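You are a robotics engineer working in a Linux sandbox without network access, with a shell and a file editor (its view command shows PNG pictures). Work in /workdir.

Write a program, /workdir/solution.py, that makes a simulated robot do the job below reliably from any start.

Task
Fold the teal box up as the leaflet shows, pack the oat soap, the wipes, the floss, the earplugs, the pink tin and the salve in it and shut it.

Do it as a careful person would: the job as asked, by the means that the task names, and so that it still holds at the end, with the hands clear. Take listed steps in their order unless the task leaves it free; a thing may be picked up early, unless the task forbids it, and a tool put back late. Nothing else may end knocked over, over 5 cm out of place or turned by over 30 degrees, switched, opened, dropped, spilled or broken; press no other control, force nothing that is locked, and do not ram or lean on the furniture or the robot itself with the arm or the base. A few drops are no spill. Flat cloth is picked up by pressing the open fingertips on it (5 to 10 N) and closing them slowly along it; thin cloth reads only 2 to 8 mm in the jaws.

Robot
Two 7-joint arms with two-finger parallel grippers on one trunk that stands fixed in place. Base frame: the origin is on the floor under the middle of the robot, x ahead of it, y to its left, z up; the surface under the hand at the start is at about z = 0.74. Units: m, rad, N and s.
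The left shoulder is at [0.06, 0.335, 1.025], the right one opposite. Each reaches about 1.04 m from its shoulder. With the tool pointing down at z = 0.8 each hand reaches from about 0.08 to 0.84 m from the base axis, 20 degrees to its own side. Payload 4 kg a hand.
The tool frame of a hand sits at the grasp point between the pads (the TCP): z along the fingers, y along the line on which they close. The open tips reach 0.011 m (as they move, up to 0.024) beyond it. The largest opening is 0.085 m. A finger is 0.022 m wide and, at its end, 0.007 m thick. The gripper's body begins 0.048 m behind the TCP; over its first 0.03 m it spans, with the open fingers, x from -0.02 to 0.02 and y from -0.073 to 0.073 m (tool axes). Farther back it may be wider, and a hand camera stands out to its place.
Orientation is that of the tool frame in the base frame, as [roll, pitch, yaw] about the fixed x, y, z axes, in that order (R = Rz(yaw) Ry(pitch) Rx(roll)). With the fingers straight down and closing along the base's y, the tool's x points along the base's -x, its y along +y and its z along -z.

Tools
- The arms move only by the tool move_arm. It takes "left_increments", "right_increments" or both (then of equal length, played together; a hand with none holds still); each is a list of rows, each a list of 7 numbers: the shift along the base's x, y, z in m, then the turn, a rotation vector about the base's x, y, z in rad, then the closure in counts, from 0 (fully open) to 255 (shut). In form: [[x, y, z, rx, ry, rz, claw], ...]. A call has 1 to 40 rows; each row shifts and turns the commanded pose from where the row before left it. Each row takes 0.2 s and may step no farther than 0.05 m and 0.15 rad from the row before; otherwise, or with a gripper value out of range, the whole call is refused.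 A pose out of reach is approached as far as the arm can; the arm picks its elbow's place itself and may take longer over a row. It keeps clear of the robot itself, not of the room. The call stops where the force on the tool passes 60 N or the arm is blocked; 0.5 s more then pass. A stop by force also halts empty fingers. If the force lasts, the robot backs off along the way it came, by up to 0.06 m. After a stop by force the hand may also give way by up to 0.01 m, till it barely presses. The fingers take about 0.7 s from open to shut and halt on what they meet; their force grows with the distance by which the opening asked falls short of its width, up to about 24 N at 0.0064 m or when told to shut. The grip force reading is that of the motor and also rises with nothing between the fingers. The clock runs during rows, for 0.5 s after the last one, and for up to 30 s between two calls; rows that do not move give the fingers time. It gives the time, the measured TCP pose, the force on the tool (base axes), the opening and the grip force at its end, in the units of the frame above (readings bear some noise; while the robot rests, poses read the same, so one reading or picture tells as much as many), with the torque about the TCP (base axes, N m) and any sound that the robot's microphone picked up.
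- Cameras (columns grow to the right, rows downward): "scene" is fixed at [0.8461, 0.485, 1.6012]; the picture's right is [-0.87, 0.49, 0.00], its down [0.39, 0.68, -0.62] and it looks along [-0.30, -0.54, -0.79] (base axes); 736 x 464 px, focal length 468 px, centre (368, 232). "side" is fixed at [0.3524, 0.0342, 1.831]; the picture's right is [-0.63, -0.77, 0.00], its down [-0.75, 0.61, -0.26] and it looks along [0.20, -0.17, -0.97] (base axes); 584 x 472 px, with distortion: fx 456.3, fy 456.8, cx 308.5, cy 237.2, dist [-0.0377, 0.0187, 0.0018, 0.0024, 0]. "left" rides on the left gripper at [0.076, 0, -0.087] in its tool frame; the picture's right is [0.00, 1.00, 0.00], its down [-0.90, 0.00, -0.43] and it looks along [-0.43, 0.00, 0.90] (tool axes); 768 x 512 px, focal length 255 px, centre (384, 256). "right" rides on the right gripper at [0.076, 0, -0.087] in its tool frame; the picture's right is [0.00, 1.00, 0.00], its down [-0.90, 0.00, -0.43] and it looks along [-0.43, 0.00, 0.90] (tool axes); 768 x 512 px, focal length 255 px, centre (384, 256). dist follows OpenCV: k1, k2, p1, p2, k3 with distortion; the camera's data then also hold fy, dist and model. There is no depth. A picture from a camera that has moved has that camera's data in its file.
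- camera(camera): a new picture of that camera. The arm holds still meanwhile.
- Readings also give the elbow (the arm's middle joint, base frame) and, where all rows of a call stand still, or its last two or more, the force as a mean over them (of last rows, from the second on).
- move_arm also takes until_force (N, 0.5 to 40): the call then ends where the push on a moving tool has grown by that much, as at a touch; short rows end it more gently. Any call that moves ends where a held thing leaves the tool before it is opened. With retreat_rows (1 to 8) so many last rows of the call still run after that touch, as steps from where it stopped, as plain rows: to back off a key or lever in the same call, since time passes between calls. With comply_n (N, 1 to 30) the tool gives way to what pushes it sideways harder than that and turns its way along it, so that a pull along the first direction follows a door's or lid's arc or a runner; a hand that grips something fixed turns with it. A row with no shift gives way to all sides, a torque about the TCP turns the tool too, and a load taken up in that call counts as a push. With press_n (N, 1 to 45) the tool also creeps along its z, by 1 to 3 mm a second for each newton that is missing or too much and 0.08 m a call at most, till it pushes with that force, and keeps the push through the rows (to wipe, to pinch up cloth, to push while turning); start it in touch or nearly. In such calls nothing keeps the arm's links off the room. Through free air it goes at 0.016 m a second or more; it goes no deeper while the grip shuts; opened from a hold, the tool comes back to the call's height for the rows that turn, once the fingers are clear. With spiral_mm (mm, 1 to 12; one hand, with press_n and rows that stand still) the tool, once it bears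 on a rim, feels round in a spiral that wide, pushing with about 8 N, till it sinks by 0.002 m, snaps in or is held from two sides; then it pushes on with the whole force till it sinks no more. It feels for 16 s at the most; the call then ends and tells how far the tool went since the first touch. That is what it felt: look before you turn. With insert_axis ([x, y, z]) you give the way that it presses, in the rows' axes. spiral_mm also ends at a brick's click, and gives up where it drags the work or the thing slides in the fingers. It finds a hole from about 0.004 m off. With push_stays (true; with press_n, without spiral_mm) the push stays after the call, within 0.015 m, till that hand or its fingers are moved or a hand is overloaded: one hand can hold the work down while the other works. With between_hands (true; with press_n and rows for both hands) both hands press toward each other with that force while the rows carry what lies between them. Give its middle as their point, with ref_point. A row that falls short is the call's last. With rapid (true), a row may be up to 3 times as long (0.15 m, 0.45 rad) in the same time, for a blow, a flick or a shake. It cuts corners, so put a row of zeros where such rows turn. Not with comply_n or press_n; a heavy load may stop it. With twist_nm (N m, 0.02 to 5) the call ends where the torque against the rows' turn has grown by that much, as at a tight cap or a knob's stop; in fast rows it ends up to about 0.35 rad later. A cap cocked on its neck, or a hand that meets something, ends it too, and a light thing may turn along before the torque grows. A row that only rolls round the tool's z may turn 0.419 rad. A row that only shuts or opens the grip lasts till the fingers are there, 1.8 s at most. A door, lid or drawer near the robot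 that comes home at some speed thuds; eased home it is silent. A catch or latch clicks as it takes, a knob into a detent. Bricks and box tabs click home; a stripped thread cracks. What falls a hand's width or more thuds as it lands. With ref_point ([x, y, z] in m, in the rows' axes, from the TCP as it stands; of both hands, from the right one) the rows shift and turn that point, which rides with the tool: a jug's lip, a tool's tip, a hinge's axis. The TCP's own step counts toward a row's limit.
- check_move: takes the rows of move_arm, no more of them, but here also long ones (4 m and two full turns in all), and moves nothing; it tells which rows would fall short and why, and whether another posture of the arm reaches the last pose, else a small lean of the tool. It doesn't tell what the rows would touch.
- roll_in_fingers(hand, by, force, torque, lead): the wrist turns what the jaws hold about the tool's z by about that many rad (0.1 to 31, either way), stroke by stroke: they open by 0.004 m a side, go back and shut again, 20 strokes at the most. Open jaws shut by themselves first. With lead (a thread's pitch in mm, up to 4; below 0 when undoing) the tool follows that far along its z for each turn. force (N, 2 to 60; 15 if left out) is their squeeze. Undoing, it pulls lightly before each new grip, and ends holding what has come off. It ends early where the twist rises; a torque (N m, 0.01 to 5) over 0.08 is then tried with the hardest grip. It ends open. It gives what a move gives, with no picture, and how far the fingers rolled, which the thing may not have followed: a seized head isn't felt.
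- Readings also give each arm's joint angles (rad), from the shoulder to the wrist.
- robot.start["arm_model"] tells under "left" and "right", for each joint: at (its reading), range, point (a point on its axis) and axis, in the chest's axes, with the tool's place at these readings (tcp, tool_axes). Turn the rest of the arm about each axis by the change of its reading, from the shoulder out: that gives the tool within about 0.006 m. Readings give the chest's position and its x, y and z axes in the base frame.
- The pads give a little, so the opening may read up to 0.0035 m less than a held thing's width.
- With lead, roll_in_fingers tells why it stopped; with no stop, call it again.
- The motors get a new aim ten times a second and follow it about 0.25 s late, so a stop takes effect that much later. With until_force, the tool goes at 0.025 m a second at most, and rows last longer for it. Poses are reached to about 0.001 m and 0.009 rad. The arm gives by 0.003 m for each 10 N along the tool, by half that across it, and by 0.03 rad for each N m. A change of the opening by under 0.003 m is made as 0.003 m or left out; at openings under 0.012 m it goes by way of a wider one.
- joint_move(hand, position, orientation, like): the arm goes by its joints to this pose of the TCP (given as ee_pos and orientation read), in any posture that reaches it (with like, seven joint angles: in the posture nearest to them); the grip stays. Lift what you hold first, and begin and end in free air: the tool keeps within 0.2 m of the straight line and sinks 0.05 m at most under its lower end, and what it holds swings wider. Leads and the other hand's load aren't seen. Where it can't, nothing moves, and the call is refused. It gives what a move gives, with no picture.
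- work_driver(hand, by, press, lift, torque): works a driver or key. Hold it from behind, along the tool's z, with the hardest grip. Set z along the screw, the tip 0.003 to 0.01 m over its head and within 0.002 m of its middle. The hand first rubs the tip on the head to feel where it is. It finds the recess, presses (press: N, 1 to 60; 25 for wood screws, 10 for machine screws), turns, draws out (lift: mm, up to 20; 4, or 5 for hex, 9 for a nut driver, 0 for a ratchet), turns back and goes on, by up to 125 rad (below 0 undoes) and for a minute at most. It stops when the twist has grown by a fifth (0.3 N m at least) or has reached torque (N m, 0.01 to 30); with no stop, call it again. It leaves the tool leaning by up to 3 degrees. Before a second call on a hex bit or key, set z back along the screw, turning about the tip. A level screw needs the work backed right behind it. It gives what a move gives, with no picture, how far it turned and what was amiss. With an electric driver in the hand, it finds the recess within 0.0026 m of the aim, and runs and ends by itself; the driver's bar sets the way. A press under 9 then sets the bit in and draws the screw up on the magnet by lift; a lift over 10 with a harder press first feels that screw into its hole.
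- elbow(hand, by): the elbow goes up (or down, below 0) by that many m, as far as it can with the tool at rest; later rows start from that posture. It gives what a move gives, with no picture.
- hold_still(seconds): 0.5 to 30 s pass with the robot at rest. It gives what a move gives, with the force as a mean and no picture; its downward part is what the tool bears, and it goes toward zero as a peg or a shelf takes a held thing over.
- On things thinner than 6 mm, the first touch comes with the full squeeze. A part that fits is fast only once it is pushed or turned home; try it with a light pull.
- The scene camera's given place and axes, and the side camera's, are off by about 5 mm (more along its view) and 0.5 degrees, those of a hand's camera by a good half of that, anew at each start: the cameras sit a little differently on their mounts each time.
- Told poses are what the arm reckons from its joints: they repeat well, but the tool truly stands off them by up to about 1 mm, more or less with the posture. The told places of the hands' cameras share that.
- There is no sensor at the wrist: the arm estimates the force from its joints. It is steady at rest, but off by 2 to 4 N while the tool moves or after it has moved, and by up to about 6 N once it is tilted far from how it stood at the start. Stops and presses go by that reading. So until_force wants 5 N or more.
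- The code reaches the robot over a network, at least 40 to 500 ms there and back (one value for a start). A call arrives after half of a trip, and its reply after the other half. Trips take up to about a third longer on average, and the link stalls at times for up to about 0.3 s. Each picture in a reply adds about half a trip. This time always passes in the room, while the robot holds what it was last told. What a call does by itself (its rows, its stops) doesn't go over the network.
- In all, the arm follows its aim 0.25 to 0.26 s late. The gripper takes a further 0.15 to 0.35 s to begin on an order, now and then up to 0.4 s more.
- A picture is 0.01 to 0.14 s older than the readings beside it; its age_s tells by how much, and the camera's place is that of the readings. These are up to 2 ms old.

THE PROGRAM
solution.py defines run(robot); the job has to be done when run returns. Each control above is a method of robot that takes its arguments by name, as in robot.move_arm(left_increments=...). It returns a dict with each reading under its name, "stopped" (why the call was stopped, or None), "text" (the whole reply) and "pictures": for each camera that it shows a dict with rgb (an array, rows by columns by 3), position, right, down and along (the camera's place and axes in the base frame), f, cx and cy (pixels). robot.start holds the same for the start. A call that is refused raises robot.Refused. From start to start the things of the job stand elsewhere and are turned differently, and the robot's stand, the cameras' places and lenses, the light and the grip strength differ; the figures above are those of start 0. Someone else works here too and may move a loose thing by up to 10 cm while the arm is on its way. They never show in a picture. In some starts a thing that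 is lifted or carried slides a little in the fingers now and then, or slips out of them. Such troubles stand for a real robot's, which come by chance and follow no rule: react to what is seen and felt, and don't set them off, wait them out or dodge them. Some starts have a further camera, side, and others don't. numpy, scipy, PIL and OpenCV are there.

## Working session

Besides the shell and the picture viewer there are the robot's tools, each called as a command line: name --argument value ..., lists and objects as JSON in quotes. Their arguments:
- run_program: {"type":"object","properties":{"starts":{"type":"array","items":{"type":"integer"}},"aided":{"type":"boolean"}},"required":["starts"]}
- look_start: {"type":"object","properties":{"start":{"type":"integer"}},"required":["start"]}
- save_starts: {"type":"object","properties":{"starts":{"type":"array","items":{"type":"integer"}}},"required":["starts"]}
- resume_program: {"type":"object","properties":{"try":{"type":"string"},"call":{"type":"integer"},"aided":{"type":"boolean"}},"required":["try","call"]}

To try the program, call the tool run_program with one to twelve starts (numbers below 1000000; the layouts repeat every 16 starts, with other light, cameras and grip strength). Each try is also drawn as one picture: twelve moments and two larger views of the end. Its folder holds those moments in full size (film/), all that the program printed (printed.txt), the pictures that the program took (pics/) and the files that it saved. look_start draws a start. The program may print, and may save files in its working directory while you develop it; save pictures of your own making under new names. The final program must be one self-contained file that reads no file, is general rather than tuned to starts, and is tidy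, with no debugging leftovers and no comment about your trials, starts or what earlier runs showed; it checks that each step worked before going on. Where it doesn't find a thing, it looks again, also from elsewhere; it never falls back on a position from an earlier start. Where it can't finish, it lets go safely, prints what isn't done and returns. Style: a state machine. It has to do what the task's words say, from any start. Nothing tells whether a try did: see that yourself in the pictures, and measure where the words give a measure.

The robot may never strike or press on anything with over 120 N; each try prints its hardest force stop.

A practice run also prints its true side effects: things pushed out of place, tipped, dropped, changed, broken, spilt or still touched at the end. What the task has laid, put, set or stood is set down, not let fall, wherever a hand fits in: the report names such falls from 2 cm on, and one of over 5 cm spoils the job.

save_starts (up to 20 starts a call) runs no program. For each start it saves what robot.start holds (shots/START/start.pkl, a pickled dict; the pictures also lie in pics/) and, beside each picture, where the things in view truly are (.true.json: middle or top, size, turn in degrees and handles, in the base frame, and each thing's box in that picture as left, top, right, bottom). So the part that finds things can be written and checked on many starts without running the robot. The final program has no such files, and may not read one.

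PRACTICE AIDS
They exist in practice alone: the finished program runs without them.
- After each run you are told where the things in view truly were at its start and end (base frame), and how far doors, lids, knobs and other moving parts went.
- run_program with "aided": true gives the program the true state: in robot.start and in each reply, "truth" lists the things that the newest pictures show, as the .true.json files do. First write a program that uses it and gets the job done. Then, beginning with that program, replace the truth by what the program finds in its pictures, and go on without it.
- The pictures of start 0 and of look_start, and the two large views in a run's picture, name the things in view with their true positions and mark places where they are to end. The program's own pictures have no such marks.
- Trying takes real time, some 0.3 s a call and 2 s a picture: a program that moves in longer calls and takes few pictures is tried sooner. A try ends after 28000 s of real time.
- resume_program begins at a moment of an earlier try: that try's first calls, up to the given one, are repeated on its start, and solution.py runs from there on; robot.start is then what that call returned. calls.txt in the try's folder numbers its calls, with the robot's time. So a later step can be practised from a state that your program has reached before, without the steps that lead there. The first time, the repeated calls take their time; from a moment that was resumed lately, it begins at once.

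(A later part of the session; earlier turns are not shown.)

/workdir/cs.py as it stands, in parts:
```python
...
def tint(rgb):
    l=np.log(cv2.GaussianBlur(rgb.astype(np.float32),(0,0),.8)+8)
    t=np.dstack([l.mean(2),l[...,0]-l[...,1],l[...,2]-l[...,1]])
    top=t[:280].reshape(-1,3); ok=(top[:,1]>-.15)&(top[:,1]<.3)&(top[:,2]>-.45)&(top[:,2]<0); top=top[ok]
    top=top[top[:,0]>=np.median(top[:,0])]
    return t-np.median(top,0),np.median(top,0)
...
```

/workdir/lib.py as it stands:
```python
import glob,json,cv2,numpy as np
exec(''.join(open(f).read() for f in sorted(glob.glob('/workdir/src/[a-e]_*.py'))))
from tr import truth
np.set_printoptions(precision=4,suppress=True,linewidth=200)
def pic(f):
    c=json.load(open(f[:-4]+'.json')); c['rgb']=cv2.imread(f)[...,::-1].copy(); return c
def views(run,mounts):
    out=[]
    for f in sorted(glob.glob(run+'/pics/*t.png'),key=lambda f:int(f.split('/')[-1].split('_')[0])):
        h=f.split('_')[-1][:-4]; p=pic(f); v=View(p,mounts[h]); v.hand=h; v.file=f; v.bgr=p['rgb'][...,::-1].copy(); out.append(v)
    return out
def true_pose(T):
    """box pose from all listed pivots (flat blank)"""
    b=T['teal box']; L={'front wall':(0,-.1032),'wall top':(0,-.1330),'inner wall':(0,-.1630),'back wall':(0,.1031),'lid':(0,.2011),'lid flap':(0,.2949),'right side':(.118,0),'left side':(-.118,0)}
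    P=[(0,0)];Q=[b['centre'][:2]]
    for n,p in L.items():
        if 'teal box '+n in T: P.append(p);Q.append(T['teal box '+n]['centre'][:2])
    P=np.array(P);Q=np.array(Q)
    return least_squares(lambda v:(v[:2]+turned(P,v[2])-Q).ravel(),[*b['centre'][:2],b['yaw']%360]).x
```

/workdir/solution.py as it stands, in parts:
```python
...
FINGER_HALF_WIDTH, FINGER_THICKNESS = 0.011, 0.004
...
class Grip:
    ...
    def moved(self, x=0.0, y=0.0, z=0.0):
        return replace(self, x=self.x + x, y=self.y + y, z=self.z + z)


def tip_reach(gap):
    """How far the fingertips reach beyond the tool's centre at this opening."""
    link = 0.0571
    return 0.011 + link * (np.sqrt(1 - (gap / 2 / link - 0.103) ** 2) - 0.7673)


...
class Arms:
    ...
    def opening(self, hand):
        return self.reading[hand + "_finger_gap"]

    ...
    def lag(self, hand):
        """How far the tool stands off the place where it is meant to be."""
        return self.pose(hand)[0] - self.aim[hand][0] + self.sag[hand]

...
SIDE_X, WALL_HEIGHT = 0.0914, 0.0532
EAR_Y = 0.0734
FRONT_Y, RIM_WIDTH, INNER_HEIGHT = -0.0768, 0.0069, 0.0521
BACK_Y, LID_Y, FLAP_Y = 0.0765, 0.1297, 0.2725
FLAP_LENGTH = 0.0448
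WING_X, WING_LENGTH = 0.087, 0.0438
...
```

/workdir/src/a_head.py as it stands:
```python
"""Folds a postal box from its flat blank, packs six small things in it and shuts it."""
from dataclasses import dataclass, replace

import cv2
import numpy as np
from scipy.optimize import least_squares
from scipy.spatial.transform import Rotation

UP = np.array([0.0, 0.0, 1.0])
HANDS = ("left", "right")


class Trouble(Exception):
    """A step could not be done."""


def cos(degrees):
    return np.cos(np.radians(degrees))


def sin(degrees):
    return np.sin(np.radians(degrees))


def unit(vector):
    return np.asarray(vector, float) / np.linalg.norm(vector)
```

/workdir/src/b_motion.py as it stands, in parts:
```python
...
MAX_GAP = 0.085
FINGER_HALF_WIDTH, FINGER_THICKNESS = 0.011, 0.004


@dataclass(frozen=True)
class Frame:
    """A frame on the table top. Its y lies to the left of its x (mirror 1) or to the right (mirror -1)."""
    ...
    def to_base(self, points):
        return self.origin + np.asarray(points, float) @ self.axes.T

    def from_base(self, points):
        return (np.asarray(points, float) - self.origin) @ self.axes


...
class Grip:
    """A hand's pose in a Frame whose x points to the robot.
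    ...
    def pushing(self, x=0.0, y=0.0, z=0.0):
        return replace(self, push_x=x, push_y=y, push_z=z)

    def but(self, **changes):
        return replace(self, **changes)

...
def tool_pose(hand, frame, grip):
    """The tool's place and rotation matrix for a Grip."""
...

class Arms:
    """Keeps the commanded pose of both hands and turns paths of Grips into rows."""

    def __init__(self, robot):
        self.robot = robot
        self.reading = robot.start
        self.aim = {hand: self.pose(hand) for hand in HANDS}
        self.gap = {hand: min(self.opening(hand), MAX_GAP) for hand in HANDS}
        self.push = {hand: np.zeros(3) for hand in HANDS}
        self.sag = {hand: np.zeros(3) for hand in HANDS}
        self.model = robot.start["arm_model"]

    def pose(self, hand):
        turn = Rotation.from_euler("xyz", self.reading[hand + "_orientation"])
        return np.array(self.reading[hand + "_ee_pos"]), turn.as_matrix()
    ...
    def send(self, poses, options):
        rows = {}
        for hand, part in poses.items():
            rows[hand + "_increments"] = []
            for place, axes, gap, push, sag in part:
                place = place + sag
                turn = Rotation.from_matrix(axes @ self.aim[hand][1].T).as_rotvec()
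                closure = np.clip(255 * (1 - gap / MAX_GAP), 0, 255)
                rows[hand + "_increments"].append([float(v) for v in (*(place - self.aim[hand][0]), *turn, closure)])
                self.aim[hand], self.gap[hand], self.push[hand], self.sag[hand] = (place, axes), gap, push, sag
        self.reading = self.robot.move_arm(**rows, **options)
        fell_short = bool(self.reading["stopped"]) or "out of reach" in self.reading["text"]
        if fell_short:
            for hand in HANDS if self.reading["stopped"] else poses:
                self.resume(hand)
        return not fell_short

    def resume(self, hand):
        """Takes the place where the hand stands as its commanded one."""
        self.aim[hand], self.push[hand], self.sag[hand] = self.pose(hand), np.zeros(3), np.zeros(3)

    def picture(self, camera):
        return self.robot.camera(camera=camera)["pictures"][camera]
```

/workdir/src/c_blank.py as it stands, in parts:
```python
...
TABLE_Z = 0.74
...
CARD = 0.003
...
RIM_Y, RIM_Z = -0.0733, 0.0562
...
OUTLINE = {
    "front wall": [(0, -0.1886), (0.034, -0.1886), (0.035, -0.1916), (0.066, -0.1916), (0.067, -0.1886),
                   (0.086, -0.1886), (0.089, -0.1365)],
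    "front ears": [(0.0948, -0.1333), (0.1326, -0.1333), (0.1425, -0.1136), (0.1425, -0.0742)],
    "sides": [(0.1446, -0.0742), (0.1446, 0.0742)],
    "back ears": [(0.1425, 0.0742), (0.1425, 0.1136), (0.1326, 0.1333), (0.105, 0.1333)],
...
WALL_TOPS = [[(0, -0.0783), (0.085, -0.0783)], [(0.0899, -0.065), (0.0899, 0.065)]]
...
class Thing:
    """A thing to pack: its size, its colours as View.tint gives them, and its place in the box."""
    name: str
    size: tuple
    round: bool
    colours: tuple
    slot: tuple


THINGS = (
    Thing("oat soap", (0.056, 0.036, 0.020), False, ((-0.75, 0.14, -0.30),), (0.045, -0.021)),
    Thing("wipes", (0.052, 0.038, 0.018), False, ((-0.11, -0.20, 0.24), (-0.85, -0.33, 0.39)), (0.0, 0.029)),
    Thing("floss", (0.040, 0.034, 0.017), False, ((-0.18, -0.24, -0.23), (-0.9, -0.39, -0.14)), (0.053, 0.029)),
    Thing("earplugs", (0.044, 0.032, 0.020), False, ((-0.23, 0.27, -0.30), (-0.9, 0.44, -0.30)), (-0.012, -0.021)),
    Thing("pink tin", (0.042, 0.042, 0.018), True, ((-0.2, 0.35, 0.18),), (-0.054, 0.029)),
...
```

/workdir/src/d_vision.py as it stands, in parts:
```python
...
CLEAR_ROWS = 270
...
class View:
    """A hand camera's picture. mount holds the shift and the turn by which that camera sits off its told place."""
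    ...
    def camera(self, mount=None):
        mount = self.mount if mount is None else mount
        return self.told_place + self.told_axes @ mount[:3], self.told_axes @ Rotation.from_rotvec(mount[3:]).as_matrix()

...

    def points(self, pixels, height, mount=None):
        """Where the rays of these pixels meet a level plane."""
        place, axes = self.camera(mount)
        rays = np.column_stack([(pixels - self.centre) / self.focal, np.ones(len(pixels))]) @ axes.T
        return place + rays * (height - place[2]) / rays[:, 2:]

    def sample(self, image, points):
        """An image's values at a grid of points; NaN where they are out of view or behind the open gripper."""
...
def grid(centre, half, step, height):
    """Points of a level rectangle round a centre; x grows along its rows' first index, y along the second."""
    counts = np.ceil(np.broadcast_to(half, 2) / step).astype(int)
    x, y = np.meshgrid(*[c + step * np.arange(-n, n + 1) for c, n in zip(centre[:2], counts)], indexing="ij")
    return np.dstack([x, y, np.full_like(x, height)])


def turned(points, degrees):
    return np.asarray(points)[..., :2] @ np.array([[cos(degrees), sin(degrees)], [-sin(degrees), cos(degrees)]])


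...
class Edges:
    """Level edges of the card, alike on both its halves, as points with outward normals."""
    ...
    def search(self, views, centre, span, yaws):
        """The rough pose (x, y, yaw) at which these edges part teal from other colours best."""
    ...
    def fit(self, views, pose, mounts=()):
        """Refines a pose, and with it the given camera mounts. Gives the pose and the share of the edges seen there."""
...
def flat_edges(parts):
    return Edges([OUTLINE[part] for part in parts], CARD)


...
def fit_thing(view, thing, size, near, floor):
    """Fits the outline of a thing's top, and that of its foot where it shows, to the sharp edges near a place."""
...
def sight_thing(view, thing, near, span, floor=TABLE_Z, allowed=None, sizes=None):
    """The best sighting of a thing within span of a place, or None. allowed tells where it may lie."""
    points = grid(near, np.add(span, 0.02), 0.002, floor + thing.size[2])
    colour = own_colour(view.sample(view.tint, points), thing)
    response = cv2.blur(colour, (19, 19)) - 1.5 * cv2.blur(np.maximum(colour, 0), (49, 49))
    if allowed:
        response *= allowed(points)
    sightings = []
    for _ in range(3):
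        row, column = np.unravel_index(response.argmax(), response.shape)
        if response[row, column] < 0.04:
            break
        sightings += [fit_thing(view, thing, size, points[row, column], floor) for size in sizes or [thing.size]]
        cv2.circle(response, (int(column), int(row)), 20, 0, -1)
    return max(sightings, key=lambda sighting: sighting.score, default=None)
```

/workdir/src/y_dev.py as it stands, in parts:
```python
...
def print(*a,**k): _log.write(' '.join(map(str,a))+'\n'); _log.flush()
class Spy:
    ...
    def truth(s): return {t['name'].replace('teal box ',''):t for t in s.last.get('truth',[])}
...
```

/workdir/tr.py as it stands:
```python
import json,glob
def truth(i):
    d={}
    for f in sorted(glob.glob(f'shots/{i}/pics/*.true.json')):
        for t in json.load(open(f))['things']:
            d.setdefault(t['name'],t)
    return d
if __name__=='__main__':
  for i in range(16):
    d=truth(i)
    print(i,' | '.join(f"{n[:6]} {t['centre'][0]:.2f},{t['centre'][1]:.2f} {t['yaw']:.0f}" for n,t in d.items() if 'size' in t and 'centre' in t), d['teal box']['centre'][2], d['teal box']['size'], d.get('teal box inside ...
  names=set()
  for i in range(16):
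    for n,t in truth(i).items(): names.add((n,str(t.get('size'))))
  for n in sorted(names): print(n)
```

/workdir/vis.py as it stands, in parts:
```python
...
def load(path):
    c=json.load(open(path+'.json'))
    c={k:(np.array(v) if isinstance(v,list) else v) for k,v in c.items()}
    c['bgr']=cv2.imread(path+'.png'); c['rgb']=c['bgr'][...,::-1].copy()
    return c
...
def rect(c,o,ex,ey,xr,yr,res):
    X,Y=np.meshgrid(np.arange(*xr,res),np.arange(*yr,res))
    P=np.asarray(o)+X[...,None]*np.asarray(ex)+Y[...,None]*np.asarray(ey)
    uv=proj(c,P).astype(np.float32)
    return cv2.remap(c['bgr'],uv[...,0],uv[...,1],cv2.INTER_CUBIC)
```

```bash
cd /workdir && cat > t3.py <<'E'
from lib import *; import time,warnings; warnings.simplefilter('ignore')
E=flat_edges(OUTLINE)
def bare(view,seeds):
    slope=np.linalg.norm(np.gradient(cv2.GaussianBlur(view.tint,(0,0),1.0)*(1,2,2),axis=(0,1)),axis=(0,3))
    smooth=((slope<0.016)&(np.hypot(view.tint[...,1],view.tint[...,2])<.12)).astype(np.uint8)
    smooth=cv2.morphologyEx(smooth,cv2.MORPH_OPEN,np.ones((5,5)))
    labels=cv2.connectedComponents(smooth,connectivity=4)[1].astype(np.float32)
    met=view.sample(labels,seeds[None])[0]; met=met[met>0]
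    names,counts=np.unique(met,return_counts=True)
    return np.isin(labels,names[counts>.15*len(met)]).astype(np.float32),slope
rows=[]
for s in (1,6,8,12):
    T=truth(s); M={h:np.zeros(6) for h in HANDS}; V=views(f'runs/039_start{s}',M); p=true_pose(T)
    seeds=np.c_[p[:2]+turned(E.points+.025*E.normals,p[2]),np.full(len(E.points),.74)]
    G=grid((.62,0),(.45,.8),.005,.74); r=[]
    for v in V[2:6]:
        b,sl=bare(v,seeds); im=v.sample(v.bgr.astype(np.float32),G); m=v.sample(b,G)
        im[...,2]=np.where(m>.5,255,im[...,2]*.5); r.append(np.nan_to_num(im).astype(np.uint8)[::-1,::-1])
    rows.append(np.hstack(r))
cv2.imwrite('v/a.png',cv2.resize(np.vstack(rows),None,fx=1.25,fy=1.25))
E
python3 t3.py
```

```text
(no output)
```

View /workdir/v/a.png

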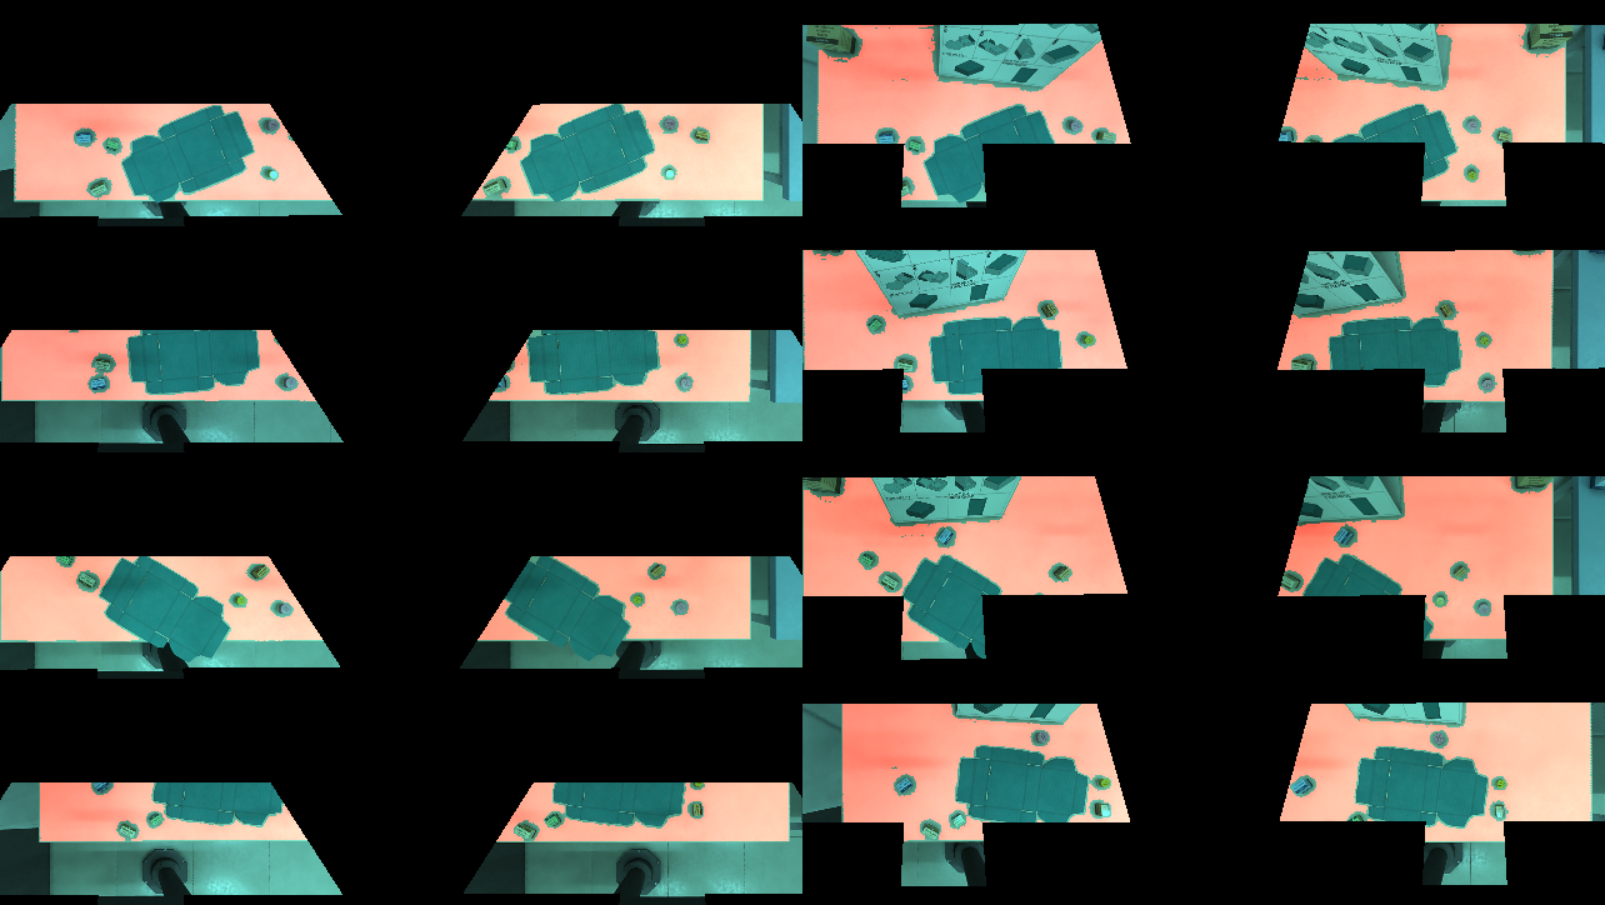

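```bash
cd /workdir && python3 - <<'E'
import cv2,numpy as np,pickle
from vis import *
from scipy.spatial.transform import Rotation as R
out=[]
for s,h in ((8,'left'),(14,'left'),(9,'left'),(4,'left')):
    c=load(f'shots/{s}/pics/000_scene'); st=pickle.load(open(f'shots/{s}/start.pkl','rb')); p=np.array(st[h+'_ee_pos']); A=R.from_euler('xyz',st[h+'_orientation']).as_matrix()
    # rectify on the tool's x-z plane
    im=rect(c,p,A[:,0],A[:,2],(-.14,.16),(-.30,.04),.0008)
    for x in np.arange(-.1,.16,.05): cv2.line(im,(int((x+.14)/.0008),0),(int((x+.14)/.0008),500),(0,0,255),1)
    for z in np.arange(-.25,.04,.05): cv2.line(im,(0,int((z+.3)/.0008)),(500,int((z+.3)/.0008)),(0,0,255),1)
    cv2.circle(im,(int((.076+.14)/.0008),int((-.087+.3)/.0008)),4,(0,255,0),-1)
    out.append(im); print(s,((c['position']-p)@A).round(2))
cv2.imwrite('v/a.png',np.hstack(out))
E
```

```text
8 [ 0.12  0.49 -0.46]
14 [ 0.14 -0.92 -0.42]
9 [ 0.42  0.28 -0.5 ]
4 [ 0.42  0.53 -0.33]
```

View /workdir/v/a.png

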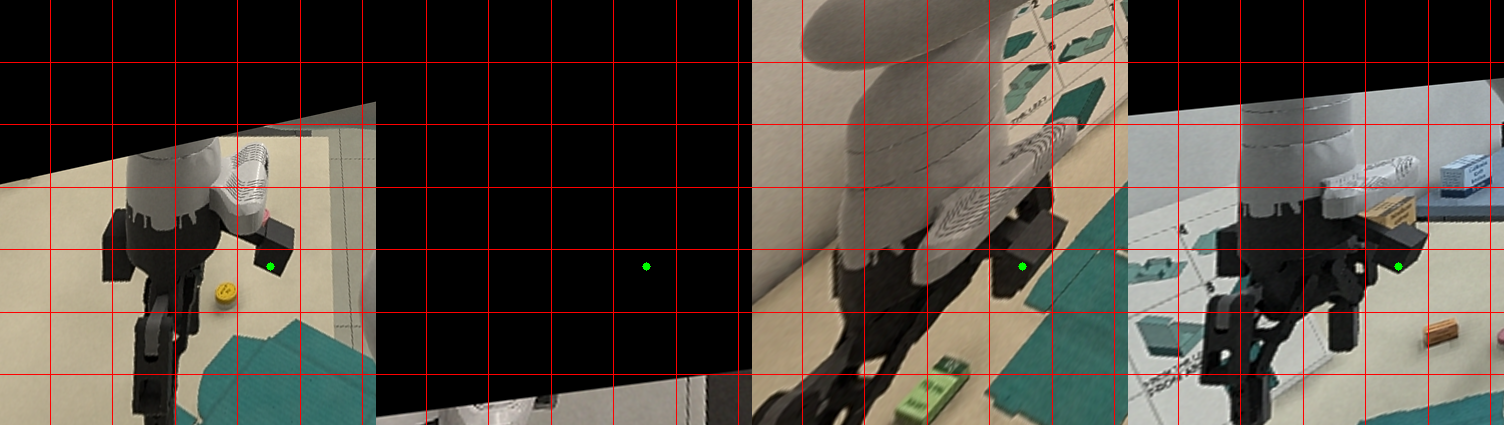

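```bash
cd /workdir
python3 - <<'E'
s=open('src/b_motion.py').read()
s=s.replace('''FINGER_HALF_WIDTH, FINGER_THICKNESS = 0.011, 0.004
''','''FINGER_HALF_WIDTH, FINGER_THICKNESS = 0.011, 0.004
SHOULDERS = {"left": (0.06, 0.335, 1.025), "right": (0.06, -0.335, 1.025)}
WRIST_OFFSET, WRIST_REACH = 0.3095, 0.725
ELBOW_UP = {"left": [-0.05, 0.4, -0.3, 1.4, 0.1, 1.3, -0.3], "right": [0.05, 0.4, 0.3, 1.4, -0.1, 1.3, 0.3]}
''')
s=s.replace('''class Arms:''','''def within_reach(hand, frame, grip):
    place, axes = tool_pose(hand, frame, grip)
    return np.linalg.norm(place - WRIST_OFFSET * axes[:, 2] - SHOULDERS[hand]) < WRIST_REACH


class Arms:''')
s=s.replace('''        self.model = robot.start["arm_model"]
''','''        self.model = robot.start["arm_model"]
        self.mounts = {hand: np.zeros(6) for hand in HANDS}
        self.clicks = 0
''')
s=s.replace('''        fell_short = bool''','''        self.clicks += self.reading["text"].count("click")
        fell_short = bool''')
a=s.index("    def picture(self")
s=s[:a]+'''    def go(self, frame, paths, **options):
        if not self.move(frame, paths, **options):
            raise Trouble("a hand did not get where it was sent: " + (self.reading["stopped"] or "out of reach"))

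    def unwind(self, hand, frame, grip):
        """Goes to a grip by the joints, into a posture in which the wrist can turn far both ways."""
        place, axes = tool_pose(hand, frame, grip)
        self.reading = self.robot.joint_move(hand=hand, position=place.tolist(), like=ELBOW_UP[hand],
                                             orientation=Rotation.from_matrix(axes).as_euler("xyz").tolist())
        self.resume(hand)

    def view(self, hand):
        return View(self.robot.camera(camera=hand)["pictures"][hand], self.mounts[hand])
'''
open('src/b_motion.py','w').write(s)

s=open('src/d_vision.py').read()
s=s.replace('''    def points(self''','''    def bare_table(self, seeds):
        """1 on the smooth, table-coloured areas that hold many of the seed points, else 0."""
        slope = np.gradient(cv2.GaussianBlur(self.tint, (0, 0), 1.0) * (1, 2, 2), axis=(0, 1))
        slope, plain = np.linalg.norm(slope, axis=(0, 3)), np.hypot(self.tint[..., 1], self.tint[..., 2]) < 0.12
        smooth = plain & (slope < max(0.016, 2.5 * np.median(slope[:CLEAR_ROWS][plain[:CLEAR_ROWS]])))
        smooth = cv2.morphologyEx(smooth.astype(np.uint8), cv2.MORPH_OPEN, np.ones((5, 5)))
        areas = cv2.connectedComponents(smooth, connectivity=4)[1].astype(np.float32)
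        met = self.sample(areas, seeds[None])
        names, counts = np.unique(met[met > 0], return_counts=True)
        return np.isin(areas, names[counts > 0.15 * counts.sum()]).astype(np.float32)

    def points(self''')
s=s.replace('''    sightings = []
    for _ in range(3):
        row, column = np.unravel_index(response.argmax(), response.shape)
        if response[row, column] < 0.04:
            break
        sightings += [fit_thing(view, thing, size, points[row, column], floor) for size in sizes or [thing.size]]
        cv2.circle(response, (int(column), int(row)), 20, 0, -1)
    return max(sightings, key=lambda sighting: sighting.score, default=None)
''','''    places = [np.array([near[0], near[1], floor + thing.size[2]])]
    for _ in range(3):
        row, column = np.unravel_index(response.argmax(), response.shape)
        if response[row, column] > 0.04:
            places.append(points[row, column])
        cv2.circle(response, (int(column), int(row)), 20, 0, -1)
    best = max((fit_thing(view, thing, size, place, floor) for place in places for size in sizes or [thing.size]),
               key=lambda sighting: sighting.score)
    return best if best.score > thing.least_score else None
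''')
open('src/d_vision.py','w').write(s)
s=open('src/c_blank.py').read()
s=s.replace('''    slot: tuple
''','''    slot: tuple

    @property
    def least_score(self):
        """What a sighting must score: most of the outline, and some colour if the thing has much of its own."""
        return 0.6 if len(self.colours) == 1 and not self.round else 0.8
''')
open('src/c_blank.py','w').write(s)
E
cat > src/e_world.py <<'E'

# ---------------------------------------------------------------- what is known of the table and the box

ROOM = Frame(np.array([0.0, 0.0, TABLE_Z]), 180.0, 1)
LOOKING_HEIGHT = 0.22


def side_of_robot(hand):
    return 1 if hand == "left" else -1


def frame_of(pose):
    """The Frame of a box at this pose (x, y, yaw): x toward the robot, y toward the lid."""
    mirror = 1 if cos(pose[2]) < 0 else -1
    return Frame(np.array([pose[0], pose[1], TABLE_Z]), pose[2] + (0 if mirror > 0 else 180), mirror)


class Table:
    """The table's bare part, its near edge, and how far back it is free of tall things like the leaflet."""
    STEP = 0.005

    def __init__(self, views, pose):
        self.points = grid((0.6, 0.0), (0.45, 0.75), self.STEP, TABLE_Z)
        self.x, self.y = self.points[:, 0, 0], self.points[0, :, 1]
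        outline = flat_edges(OUTLINE)
        seeds = pose[:2] + turned(outline.points + 0.025 * outline.normals, pose[2])
        seeds = np.column_stack([seeds, np.full(len(seeds), TABLE_Z)])[seeds[:, 0] > pose[0] - 0.03]
        self.bare = np.any([view.sample(view.bare_table(seeds), self.points) > 0.5 for view in views], axis=0)
        self.near = np.percentile(self.x[self.bare.argmax(axis=0)][self.bare.any(axis=0)], 30)
        x, y = frame_of(pose).from_base(self.points).transpose(2, 0, 1)[:2]
        self.bare |= (np.abs(x) < 0.16) & (y > -0.205) & (y < 0.33) & (self.points[..., 0] > self.near)
        self.far = self.far_edge(self.bare, 15)

    def far_edge(self, bare, speck):
        """For each y, the x at which the big things behind the bare part begin; what is under speck cells is left out."""
        blocked = ~bare & (self.points[..., 0] > self.near + 0.15)
        blocked = cv2.morphologyEx(blocked.astype(np.uint8), cv2.MORPH_OPEN, np.ones((speck, speck)))
        areas = cv2.connectedComponents(blocked)[1]
        behind = np.isin(areas, areas[-1][areas[-1] > 0])
        return minimum_filter1d(np.where(behind.any(axis=0), self.x[behind.argmax(axis=0)], self.x[-1]), 7)

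    def take_off(self, sightings):
        """Counts the table under the things as bare."""
        for sighting in sightings:
            self.bare |= ((np.linalg.norm(self.points - sighting.place, axis=2) < 0.055)
                          & (self.points[..., 0] > self.near))
        self.far = self.far_edge(self.bare, 4)

    def depth_at(self, y):
        return np.interp(y, self.y, self.far)

    def holds(self, points):
        return (points[..., 0] > self.near) & (points[..., 0] < self.depth_at(points[..., 1]) + 0.02)

    def roomy_places(self):
        """Places with bare table all round."""
        closed = cv2.morphologyEx(self.bare.astype(np.uint8), cv2.MORPH_CLOSE, np.ones((3, 3)))
        return self.points[cv2.distanceTransform(closed, cv2.DIST_L2, 5) * self.STEP > 0.07]


class Box:
    """Keeps track of the box. One hand works on the side of its front wall, the other on the side of its lid."""

    def __init__(self, arms, pose):
        self.arms, self.pose = arms, pose
        self.front, self.back = HANDS[::self.frame.mirror]
        self.flat = set(OUTLINE)
        self.last_look = {}

    @property
    def frame(self):
        return frame_of(self.pose)

    def side_of(self, hand):
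        return -1 if hand == self.front else 1

    def other(self, hand):
        return self.back if hand == self.front else self.front

    def grip(self, hand):
        return self.arms.grip(hand, self.frame)

    def force(self, hand):
        return self.arms.force(hand) @ self.frame.axes

    def move(self, paths, **options):
        self.arms.go(self.frame, paths, **options)

    def go(self, hand, *path, **options):
        self.move({hand: list(path)}, **options)

    def over(self, hand, grip, height=0.10):
        """The path that rises from where the hand is and ends above a grip."""
        here = self.grip(hand).pushing()
        return [here, here.but(z=max(here.z, height)), grip.pushing().but(z=max(grip.z, height))]

    def lookout(self, hand):
        """A hand's place at its own end of the box, from which it sees the blank's whole width."""
        return Grip(0.046, 0.02 + self.side_of(hand) * 0.2, LOOKING_HEIGHT + 0.02, gap=MAX_GAP)

    def stand_by(self, *hands):
        self.move({hand: self.over(hand, self.lookout(hand), LOOKING_HEIGHT) for hand in hands})

    def track(self, edges, views, least):
        """Updates the pose from views of some edges. True if the box lay about where it was thought to."""
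        pose, share = edges.fit(views, self.pose)
        if share < least:
            rough = edges.search(views, self.pose, 0.13, self.pose[2] + np.arange(-45, 46, 3))
            pose, share = edges.fit(views, rough)
        if share < least / 2:
            raise Lost("the box is not to be seen")
        shift, self.pose = np.linalg.norm((pose - self.pose) * (1, 1, 0.003)), pose
        return shift < 0.02 and share >= least

    def locate(self):
        """Finds the box by the edges that still lie flat, with both hands at their lookouts."""
        for _ in range(3):
            self.stand_by(*HANDS)
            self.last_look = {hand: self.arms.view(hand) for hand in HANDS}
            if self.track(flat_edges(self.flat), list(self.last_look.values()), 0.6):
                return
        raise Lost("the box does not show clearly")

    def locate_walls(self, hand):
        """Finds the box by the tops of its walls, with one hand above it. Gives that hand's view."""
        above = Grip(0.046, 0, LOOKING_HEIGHT, gap=MAX_GAP)
        for _ in range(3):
            self.go(hand, *self.over(hand, above, LOOKING_HEIGHT))
            view = self.arms.view(hand)
            if self.track(Edges(WALL_TOPS, RIM_Z - 0.001), [view], 0.6):
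                return view
        raise Lost("the box's walls do not show clearly")

    def covered(self, view, x, y):
        """Whether teal card still lies flat round this point of the blank."""
        points = self.frame.to_base(grid((x, y), 0.004, 0.002, CARD))
        return np.nansum(view.sample(view.teal, points)) > points[..., 0].size / 2
E
sed -i 's/^from scipy.optimize/from scipy.ndimage import minimum_filter1d\nfrom scipy.optimize/' src/a_head.py
python3 - <<'E'
s=open('/workdir/src/a_head.py').read()
s=s.replace('''def cos(''','''class Lost(Trouble):
    """The box was not found where it was looked for."""


def cos(''')
open('/workdir/src/a_head.py','w').write(s)
E
cat > t3.py <<'E'
from lib import *; import time,warnings; warnings.simplefilter('ignore')
E=flat_edges(OUTLINE); ims=[]
jobs=[(s,f'runs/039_start{s}',slice(2,6)) for s in (1,6,8,12)]+[(s,f'shots/{s}',slice(0,2)) for s in range(16)]
for s,run,sl in jobs:
    T=truth(s); M={h:np.zeros(6) for h in HANDS}; V=views(run,M)[sl]; p=true_pose(T)
    t=Table(V,p); S=[]; o=''
    for th in THINGS:
        r=[x for x in (sight_thing(v,th,(.6,0),(.35,.65),allowed=t.holds) for v in V) if x]
        if r:
            r=max(r,key=lambda x:x.score); S.append(r); o+=f' {r.score:.2f}/{np.linalg.norm(r.place-T[th.name]["centre"])*1e3:.0f}'
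        else: o+=' none'
    f0=t.far.copy(); t.take_off(S); print(s,round(t.near,3),t.far[abs(t.y)<.3].min().round(3),o)
    im=np.dstack([t.bare*150]*3).astype(np.uint8)
    for f,c in ((f0,(255,0,0)),(t.far,(0,0,255))): im[np.clip(((f-t.x[0])/.005).round().astype(int),0,len(t.x)-1),np.arange(len(t.y))]=c
    im[int((t.near-t.x[0])/.005)]=(0,255,0); ims.append(im[::-1,::-1])
cv2.imwrite('v/a.png',np.vstack([np.hstack(ims[i:i+5]) for i in range(0,20,5)]))
E
python3 t3.py
```

```text
1 0.275 0.715  1.16/595 1.46/4 1.42/2 1.44/3 1.50/4 1.45/3
6 0.375 0.725  1.05/4 1.46/3 1.42/4 1.45/5 1.50/3 1.50/4
8 0.32 0.8  1.11/5 1.45/2 1.40/4 1.46/2 1.50/2 1.50/1
12 0.425 0.895  1.06/2 1.47/5 1.43/2 1.47/1 1.49/3 1.50/1
0 0.37 0.625  none 1.47/9 1.43/6 none 1.46/2 1.50/3
1 0.27 0.62  none 1.46/1 1.40/4 1.43/4 1.46/4 1.48/5
2 0.325 0.675  0.77/4 1.42/2 1.45/3 1.43/1 none 1.46/3
3 0.365 0.78  0.80/4 none 1.41/3 1.35/7 1.44/6 1.42/8
4 0.37 0.715  0.98/5 1.24/4 1.41/2 1.39/0 1.43/4 1.50/1
5 0.37 0.685  0.97/4 1.41/1 1.42/2 1.45/5 1.41/10 1.41/11
6 0.37 0.67  0.95/3 1.47/4 none 1.42/5 1.41/2 1.28/7
7 0.37 0.655  1.00/5 1.45/6 1.39/4 1.43/3 1.46/3 1.38/5
8 0.325 0.64  0.97/8 1.42/9 none 1.34/3 1.46/5 1.50/3
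9 0.38 0.655  0.80/2 1.44/3 1.16/10 1.34/2 1.38/2 1.38/0
10 0.37 0.725  0.65/2 1.44/1 1.34/2 1.35/2 1.44/1 1.49/1
11 0.425 0.69  0.93/2 none 1.41/2 1.40/2 0.97/6 none
12 0.42 0.805  1.00/3 1.36/5 1.44/5 1.41/4 1.46/2 1.46/3
13 0.425 0.685  0.94/4 1.39/3 1.34/1 1.38/12 1.49/4 1.40/0
14 0.325 0.66  0.80/26 1.44/5 1.41/1 1.45/6 1.44/8 1.43/5
15 0.32 0.715  1.00/4 1.41/5 1.39/2 1.44/5 1.48/4 1.41/3
```

View /workdir/v/a.png

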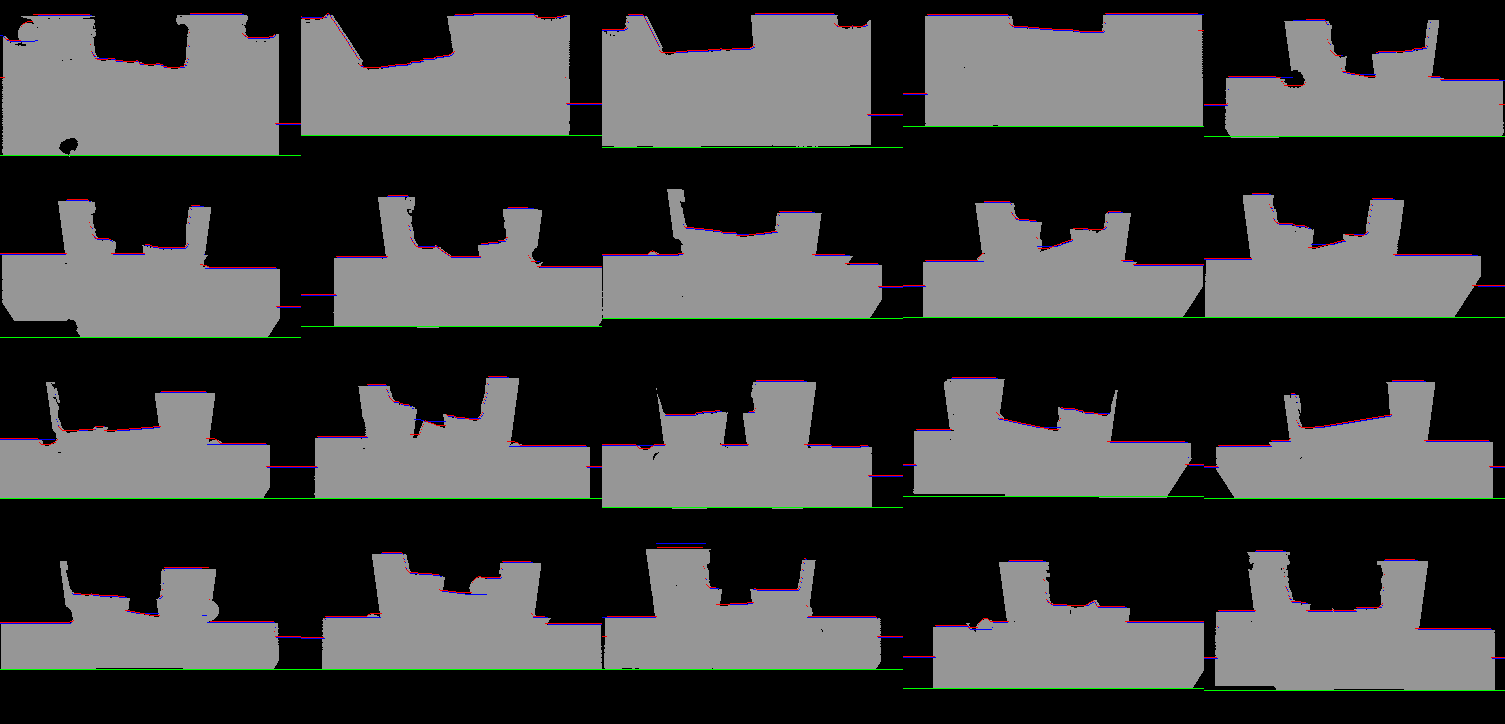

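```bash
cd /workdir && python3 - <<'E'
s=open('src/e_world.py').read()
s=s.replace('''        return (points[..., 0] > self.near) & (points[..., 0] < self.depth_at(points[..., 1]) + 0.02)
''','''        """Whether these points lie over the bare table or over small things on it."""
        top = cv2.morphologyEx(self.bare.astype(np.uint8), cv2.MORPH_CLOSE, np.ones((17, 17)))
        cells = np.round((points[..., :2] - self.points[0, 0, :2]) / self.STEP).astype(int)
        return top[np.clip(cells[..., 0], 0, len(self.x) - 1), np.clip(cells[..., 1], 0, len(self.y) - 1)]
''')
s=s.replace('''        self.flat = set(OUTLINE)
        self.last_look = {}
''','''        self.standing = False
''')
a=s.index("    def locate(self)"); b=s.index("    def locate_walls")
s=s[:a]+'''    def locate(self, parts):
        """Finds the box by the outline of parts that lie flat, with both hands at their lookouts."""
        for _ in range(3):
            self.stand_by(*HANDS)
            views = {hand: self.arms.view(hand) for hand in HANDS}
            if self.track(flat_edges(parts), list(views.values()), 0.6):
                return views
        raise Lost("the box does not show clearly")

'''+s[b:]
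open('src/e_world.py','w').write(s)
E
cat > src/f_fold.py <<'E'

# ---------------------------------------------------------------- folding

HOLDING_FORCE = 38
LID_PARTS = ("wings", "lid flap")


@dataclass(frozen=True)
class Crease:
    """A point of a crease, the direction in which its flap lies when flat, and the flap's length."""
    x: float
    y: float
    out_x: int
    out_y: int
    length: float

    def finger(self, out, up):
        """The shut fingers, with their narrow side this far out from the crease and their tips this far up."""
        out += FINGER_HALF_WIDTH
        return Grip(self.x + self.out_x * out, self.y + self.out_y * out, up, 180 if self.out_x else 270)

    def way(self, angle):
        """The direction from the crease to the flap's edge."""
        return np.array([self.out_x * cos(angle), self.out_y * cos(angle), sin(angle)])

    def on_edge(self, angle, squeeze, lift):
        grip = self.finger(self.length * cos(angle), self.length * sin(angle))
        return grip.pushing(*(lift * self.way(angle + 90) - squeeze * self.way(angle)))

    def behind(self, angle, radius):
        """The fingertips against the flap's outer face."""
        return self.finger(radius * cos(angle) + CARD / 2 * sin(angle), radius * sin(angle) + CARD / 2 * (1 - cos(angle)))


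def on_inner_wall(wall, rim, inner, along, off):
    """y and z of a point off the inner wall's outer face, given the angles of the three creases that carry it."""
    lengths = np.array([WALL_HEIGHT, RIM_WIDTH, along, off])
    angles = np.cumsum([wall, rim, inner, -90])
    return np.array([FRONT_Y - lengths @ cos(angles), CARD / 2 + lengths @ sin(angles)])


def on_lid(wall, lid, along):
    """y and z of a point on the lid's outer face, given the angles of the two creases that carry it."""
    lengths = np.array([WALL_HEIGHT, along, CARD / 2])
    angles = np.cumsum([wall, lid, -90])
    return np.array([BACK_Y + lengths @ cos(angles), CARD / 2 + lengths @ sin(angles)])


def on_flap(wall, lid, flap, along):
    """y and z of a point on the lid flap's outer face, given the angles of the three creases that carry it."""
    lengths = np.array([WALL_HEIGHT, FLAP_Y - LID_Y, along, CARD / 2])
    angles = np.cumsum([wall, lid, flap, -90])
    return np.array([BACK_Y + lengths @ cos(angles), CARD / 2 + lengths @ sin(angles)])


def corner_at(y, z, lean):
    """The shut fingers, leaning along y, with the upper corner of their tips at this place."""
    return Grip(0, y + np.sign(lean) * FINGER_HALF_WIDTH * cos(lean),
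                max(z - 2 * FINGER_HALF_WIDTH * abs(sin(lean)), 0.002), 270, lean_y=lean)


def outer_finger_at(y, z, lean, gap):
    """The jaws open along y and leaning toward the front, with the tip of the finger on the lid's side here."""
    return Grip(0, y - gap / 2 * cos(lean), z - gap / 2 * sin(lean) - (gap / 2 + FINGER_THICKNESS) * abs(sin(lean)),
                lean_y=-lean, gap=gap)


class Folder(Box):
    """Folds the blank up and shuts the box. Creases spring back, so each flap is bent well past where it is to stay."""

    def hold(self, hand, y, spin=180, lean=30):
        """Presses the card on the table at its middle line, leaning away from the other hand."""
        grip = Grip(0, y, CARD, spin, lean_y=self.side_of(hand) * lean)
        self.go(hand, *self.over(hand, grip), grip.moved(z=0.003))
        self.go(hand, grip, grip.pushing(z=-HOLDING_FORCE))
        if self.force(hand)[2] < HOLDING_FORCE / 2:
            raise Trouble("the holding hand does not bear on the card")

    def look_again(self, hand, parts):
        """Makes sure, from a hand's lookout, that the box did not move while the other hand came to hold it."""
        view = self.arms.view(hand)
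        pose, share = flat_edges(parts).fit([view], self.pose)
        if share < 0.2 or np.linalg.norm((pose - self.pose) * (1, 1, 0.003)) > 0.006:
            raise Trouble("the box has moved")
        return view

    def fold_pair(self, hand, view, x, y, fold):
        """Folds a flap on each half of the blank, till no card is to be seen round (x, y) and (-x, y)."""
        for _ in range(3):
            left_to_do = [sign for sign in (1, -1) if self.covered(view, sign * x, y)]
            if not left_to_do:
                return
            for sign in left_to_do:
                fold(hand, sign)
            self.stand_by(hand)
            view = self.arms.view(hand)
        raise Trouble("a flap does not stay up")

    def raise_flap(self, hand, crease, angle, first_squeeze=16):
        """Lifts a flat flap by pressing on its cut edge and carrying that round the crease. True if it was felt."""
        holder = self.other(hand)
        holding = self.grip(holder)
        for extra in (0, 3, 6):
            squeeze = 16 + extra
            bracing = holding.pushing(crease.out_x * squeeze / 2, crease.out_y * squeeze / 2, -HOLDING_FORCE)
            beside = crease.finger(crease.length + 0.007, 0)
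            self.go(hand, *self.over(hand, beside), beside.moved(z=0.008), beside.pushing(z=-2))
            start = [crease.on_edge(0, 0, -2), crease.on_edge(0, first_squeeze + extra, -2),
                     crease.on_edge(5, first_squeeze + extra, 3)]
            arc = [crease.on_edge(a, squeeze, 3) for a in (10, 15, 20, 26, 33, 40)]
            self.move({hand: start + arc, holder: [holding, bracing]})
            carried = self.force(hand) @ crease.way(40) > 6
            if carried:
                self.go(hand, *[crease.on_edge(a, squeeze - 3, 3) for a in np.linspace(48, angle, int(angle / 12))])
            off = crease.finger((crease.length + 0.008) * cos(angle), (crease.length + 0.008) * sin(angle))
            self.move({hand: [off, crease.finger(crease.length + 0.015, off.z + 0.005)], holder: [holding]})
            if carried:
                return True
        return False

    def fold_over(self, hand, crease, angle, force):
        """Raises a flap, gets under it, presses it over to an angle and lets it spring back."""
        self.raise_flap(hand, crease, 65)
        length, radius = crease.length, crease.length - 0.012
        under = [crease.behind(a, length).moved(z=-0.012) for a in (28, 35, 45, 55, 65, 75, 90)]
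        across = [crease.behind(a, radius).pushing(*3 * crease.way(a + 90)) for a in (100, 115, 130)]
        self.go(hand, crease.finger(length + 0.012, 0.008), *under, *across)
        self.go(hand, crease.behind(angle, radius).pushing(*force * crease.way(angle + 90)), step=0.005)
        back = [crease.behind(a, radius + 0.004) for a in np.arange(angle - 18, 60, -20)]
        self.go(hand, *back, crease.finger(0.035, 0.035))

    def fold_side(self, hand, sign):
        self.fold_over(hand, Crease(sign * SIDE_X, -0.04, sign, 0, WALL_HEIGHT), 155, 23)

    def fold_wing(self, hand, sign):
        self.fold_over(hand, Crease(sign * WING_X, 0.235, sign, 0, WING_LENGTH), 176, 6)

    def fold_ear(self, hand, x_sign):
        """Sweeps an ear round its crease with the fingertips, low down so that the side wall keeps its slope."""
        y_sign = self.side_of(hand)

        def sweep(turn):
            x = SIDE_X + 0.006 - 0.044 * sin(turn) + (FINGER_HALF_WIDTH + CARD / 2) * cos(turn)
            y = EAR_Y + 0.044 * cos(turn) + (FINGER_THICKNESS + CARD / 2) * sin(turn)
            return Grip(x_sign * x, y_sign * y, 0.022, lean_y=y_sign * 25)

        outside = sweep(0).but(x=x_sign * 0.155, y=y_sign * 0.11)
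        self.go(hand, *self.over(hand, outside), outside, outside)
        self.go(hand, *[sweep(turn) for turn in np.linspace(0, 168, 13)])
        self.go(hand, *[sweep(turn) for turn in np.linspace(168, 55, 5)], sweep(55).but(z=0.10))

    def held_view(self, hand, y, parts):
        """Finds the box, has the other hand hold it at y, and gives this hand's view of it."""
        self.locate(parts)
        self.hold(self.other(hand), y)
        return self.look_again(hand, parts)

    def fold_sides(self):
        view = self.held_view(self.front, 0.02, ("front wall", *LID_PARTS))
        self.fold_pair(self.front, view, 0.14, 0.0, self.fold_side)

    def fold_ears(self):
        for hand in (self.back, self.front):
            view = self.held_view(hand, -0.02 * self.side_of(hand), ("front wall", *LID_PARTS))
            self.fold_pair(hand, view, 0.106, 0.108 * self.side_of(hand), self.fold_ear)

    def raise_front_wall(self):
        """Sets the creases of the inner wall and of the front wall, which then stand half open."""
        hand = self.front
        crease = Crease(0, FRONT_Y - WALL_HEIGHT - RIM_WIDTH, 0, -1, INNER_HEIGHT)
        if not self.raise_flap(hand, crease, 100, first_squeeze=9):
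            raise Trouble("the inner wall slips off the fingers")

        def pushing(wall):
            return corner_at(*on_inner_wall(wall, 8, 57, 0.018, CARD / 2), -np.interp(wall, (30, 92), (30, 10)))

        outside = pushing(0).moved(y=-0.03)
        self.go(hand, outside.moved(y=-0.02, z=0.08), outside.moved(y=-0.02, z=0.03), outside)
        self.go(hand, *[pushing(wall) for wall in np.linspace(0, 90, 13)])
        self.go(hand, pushing(75), pushing(60), pushing(45).moved(y=-0.01), pushing(45).moved(y=-0.03))

    def stand_sides_upright(self):
        """Pushes both sides up, then levers them upright by pressing on the back ears, and keeps them so."""
        for sign in (1, -1):
            crease = Crease(sign * SIDE_X, -0.04, sign, 0, WALL_HEIGHT)
            outside = crease.finger(0.03, 0.035)
            self.go(self.front, *self.over(self.front, outside, 0.11), outside, crease.finger(0, 0.035))
            self.go(self.front, outside, step=0.005)
        self.go(self.front, *self.over(self.front, Grip(0, -0.16, 0.11), 0.11))
        above = Grip(0, 0.078, 0.062, 270, gap=MAX_GAP)
        self.go(self.back, *self.over(self.back, above), above)
        for gap, z, force in ((MAX_GAP, 0.055, 0), (0.078, 0.05, 0), (0.07, 0.0455, 0), (0.07, 0.0455, 18)):
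            self.go(self.back, above.but(gap=gap, z=z, push_z=-force), step=0.003)

    def roll_inner_wall(self):
        """Carries the inner wall over the ears with one finger, the other going down outside the front wall."""
        def carrying(wall, rim, inner, gap, lean):
            y, z = on_inner_wall(wall, rim, inner, 0.034, 0.0035)
            grip = outer_finger_at(y - 0.002 * cos(lean), z - 0.002 * sin(lean), lean, gap)
            return grip.but(x=-0.025, lean_x=-8)

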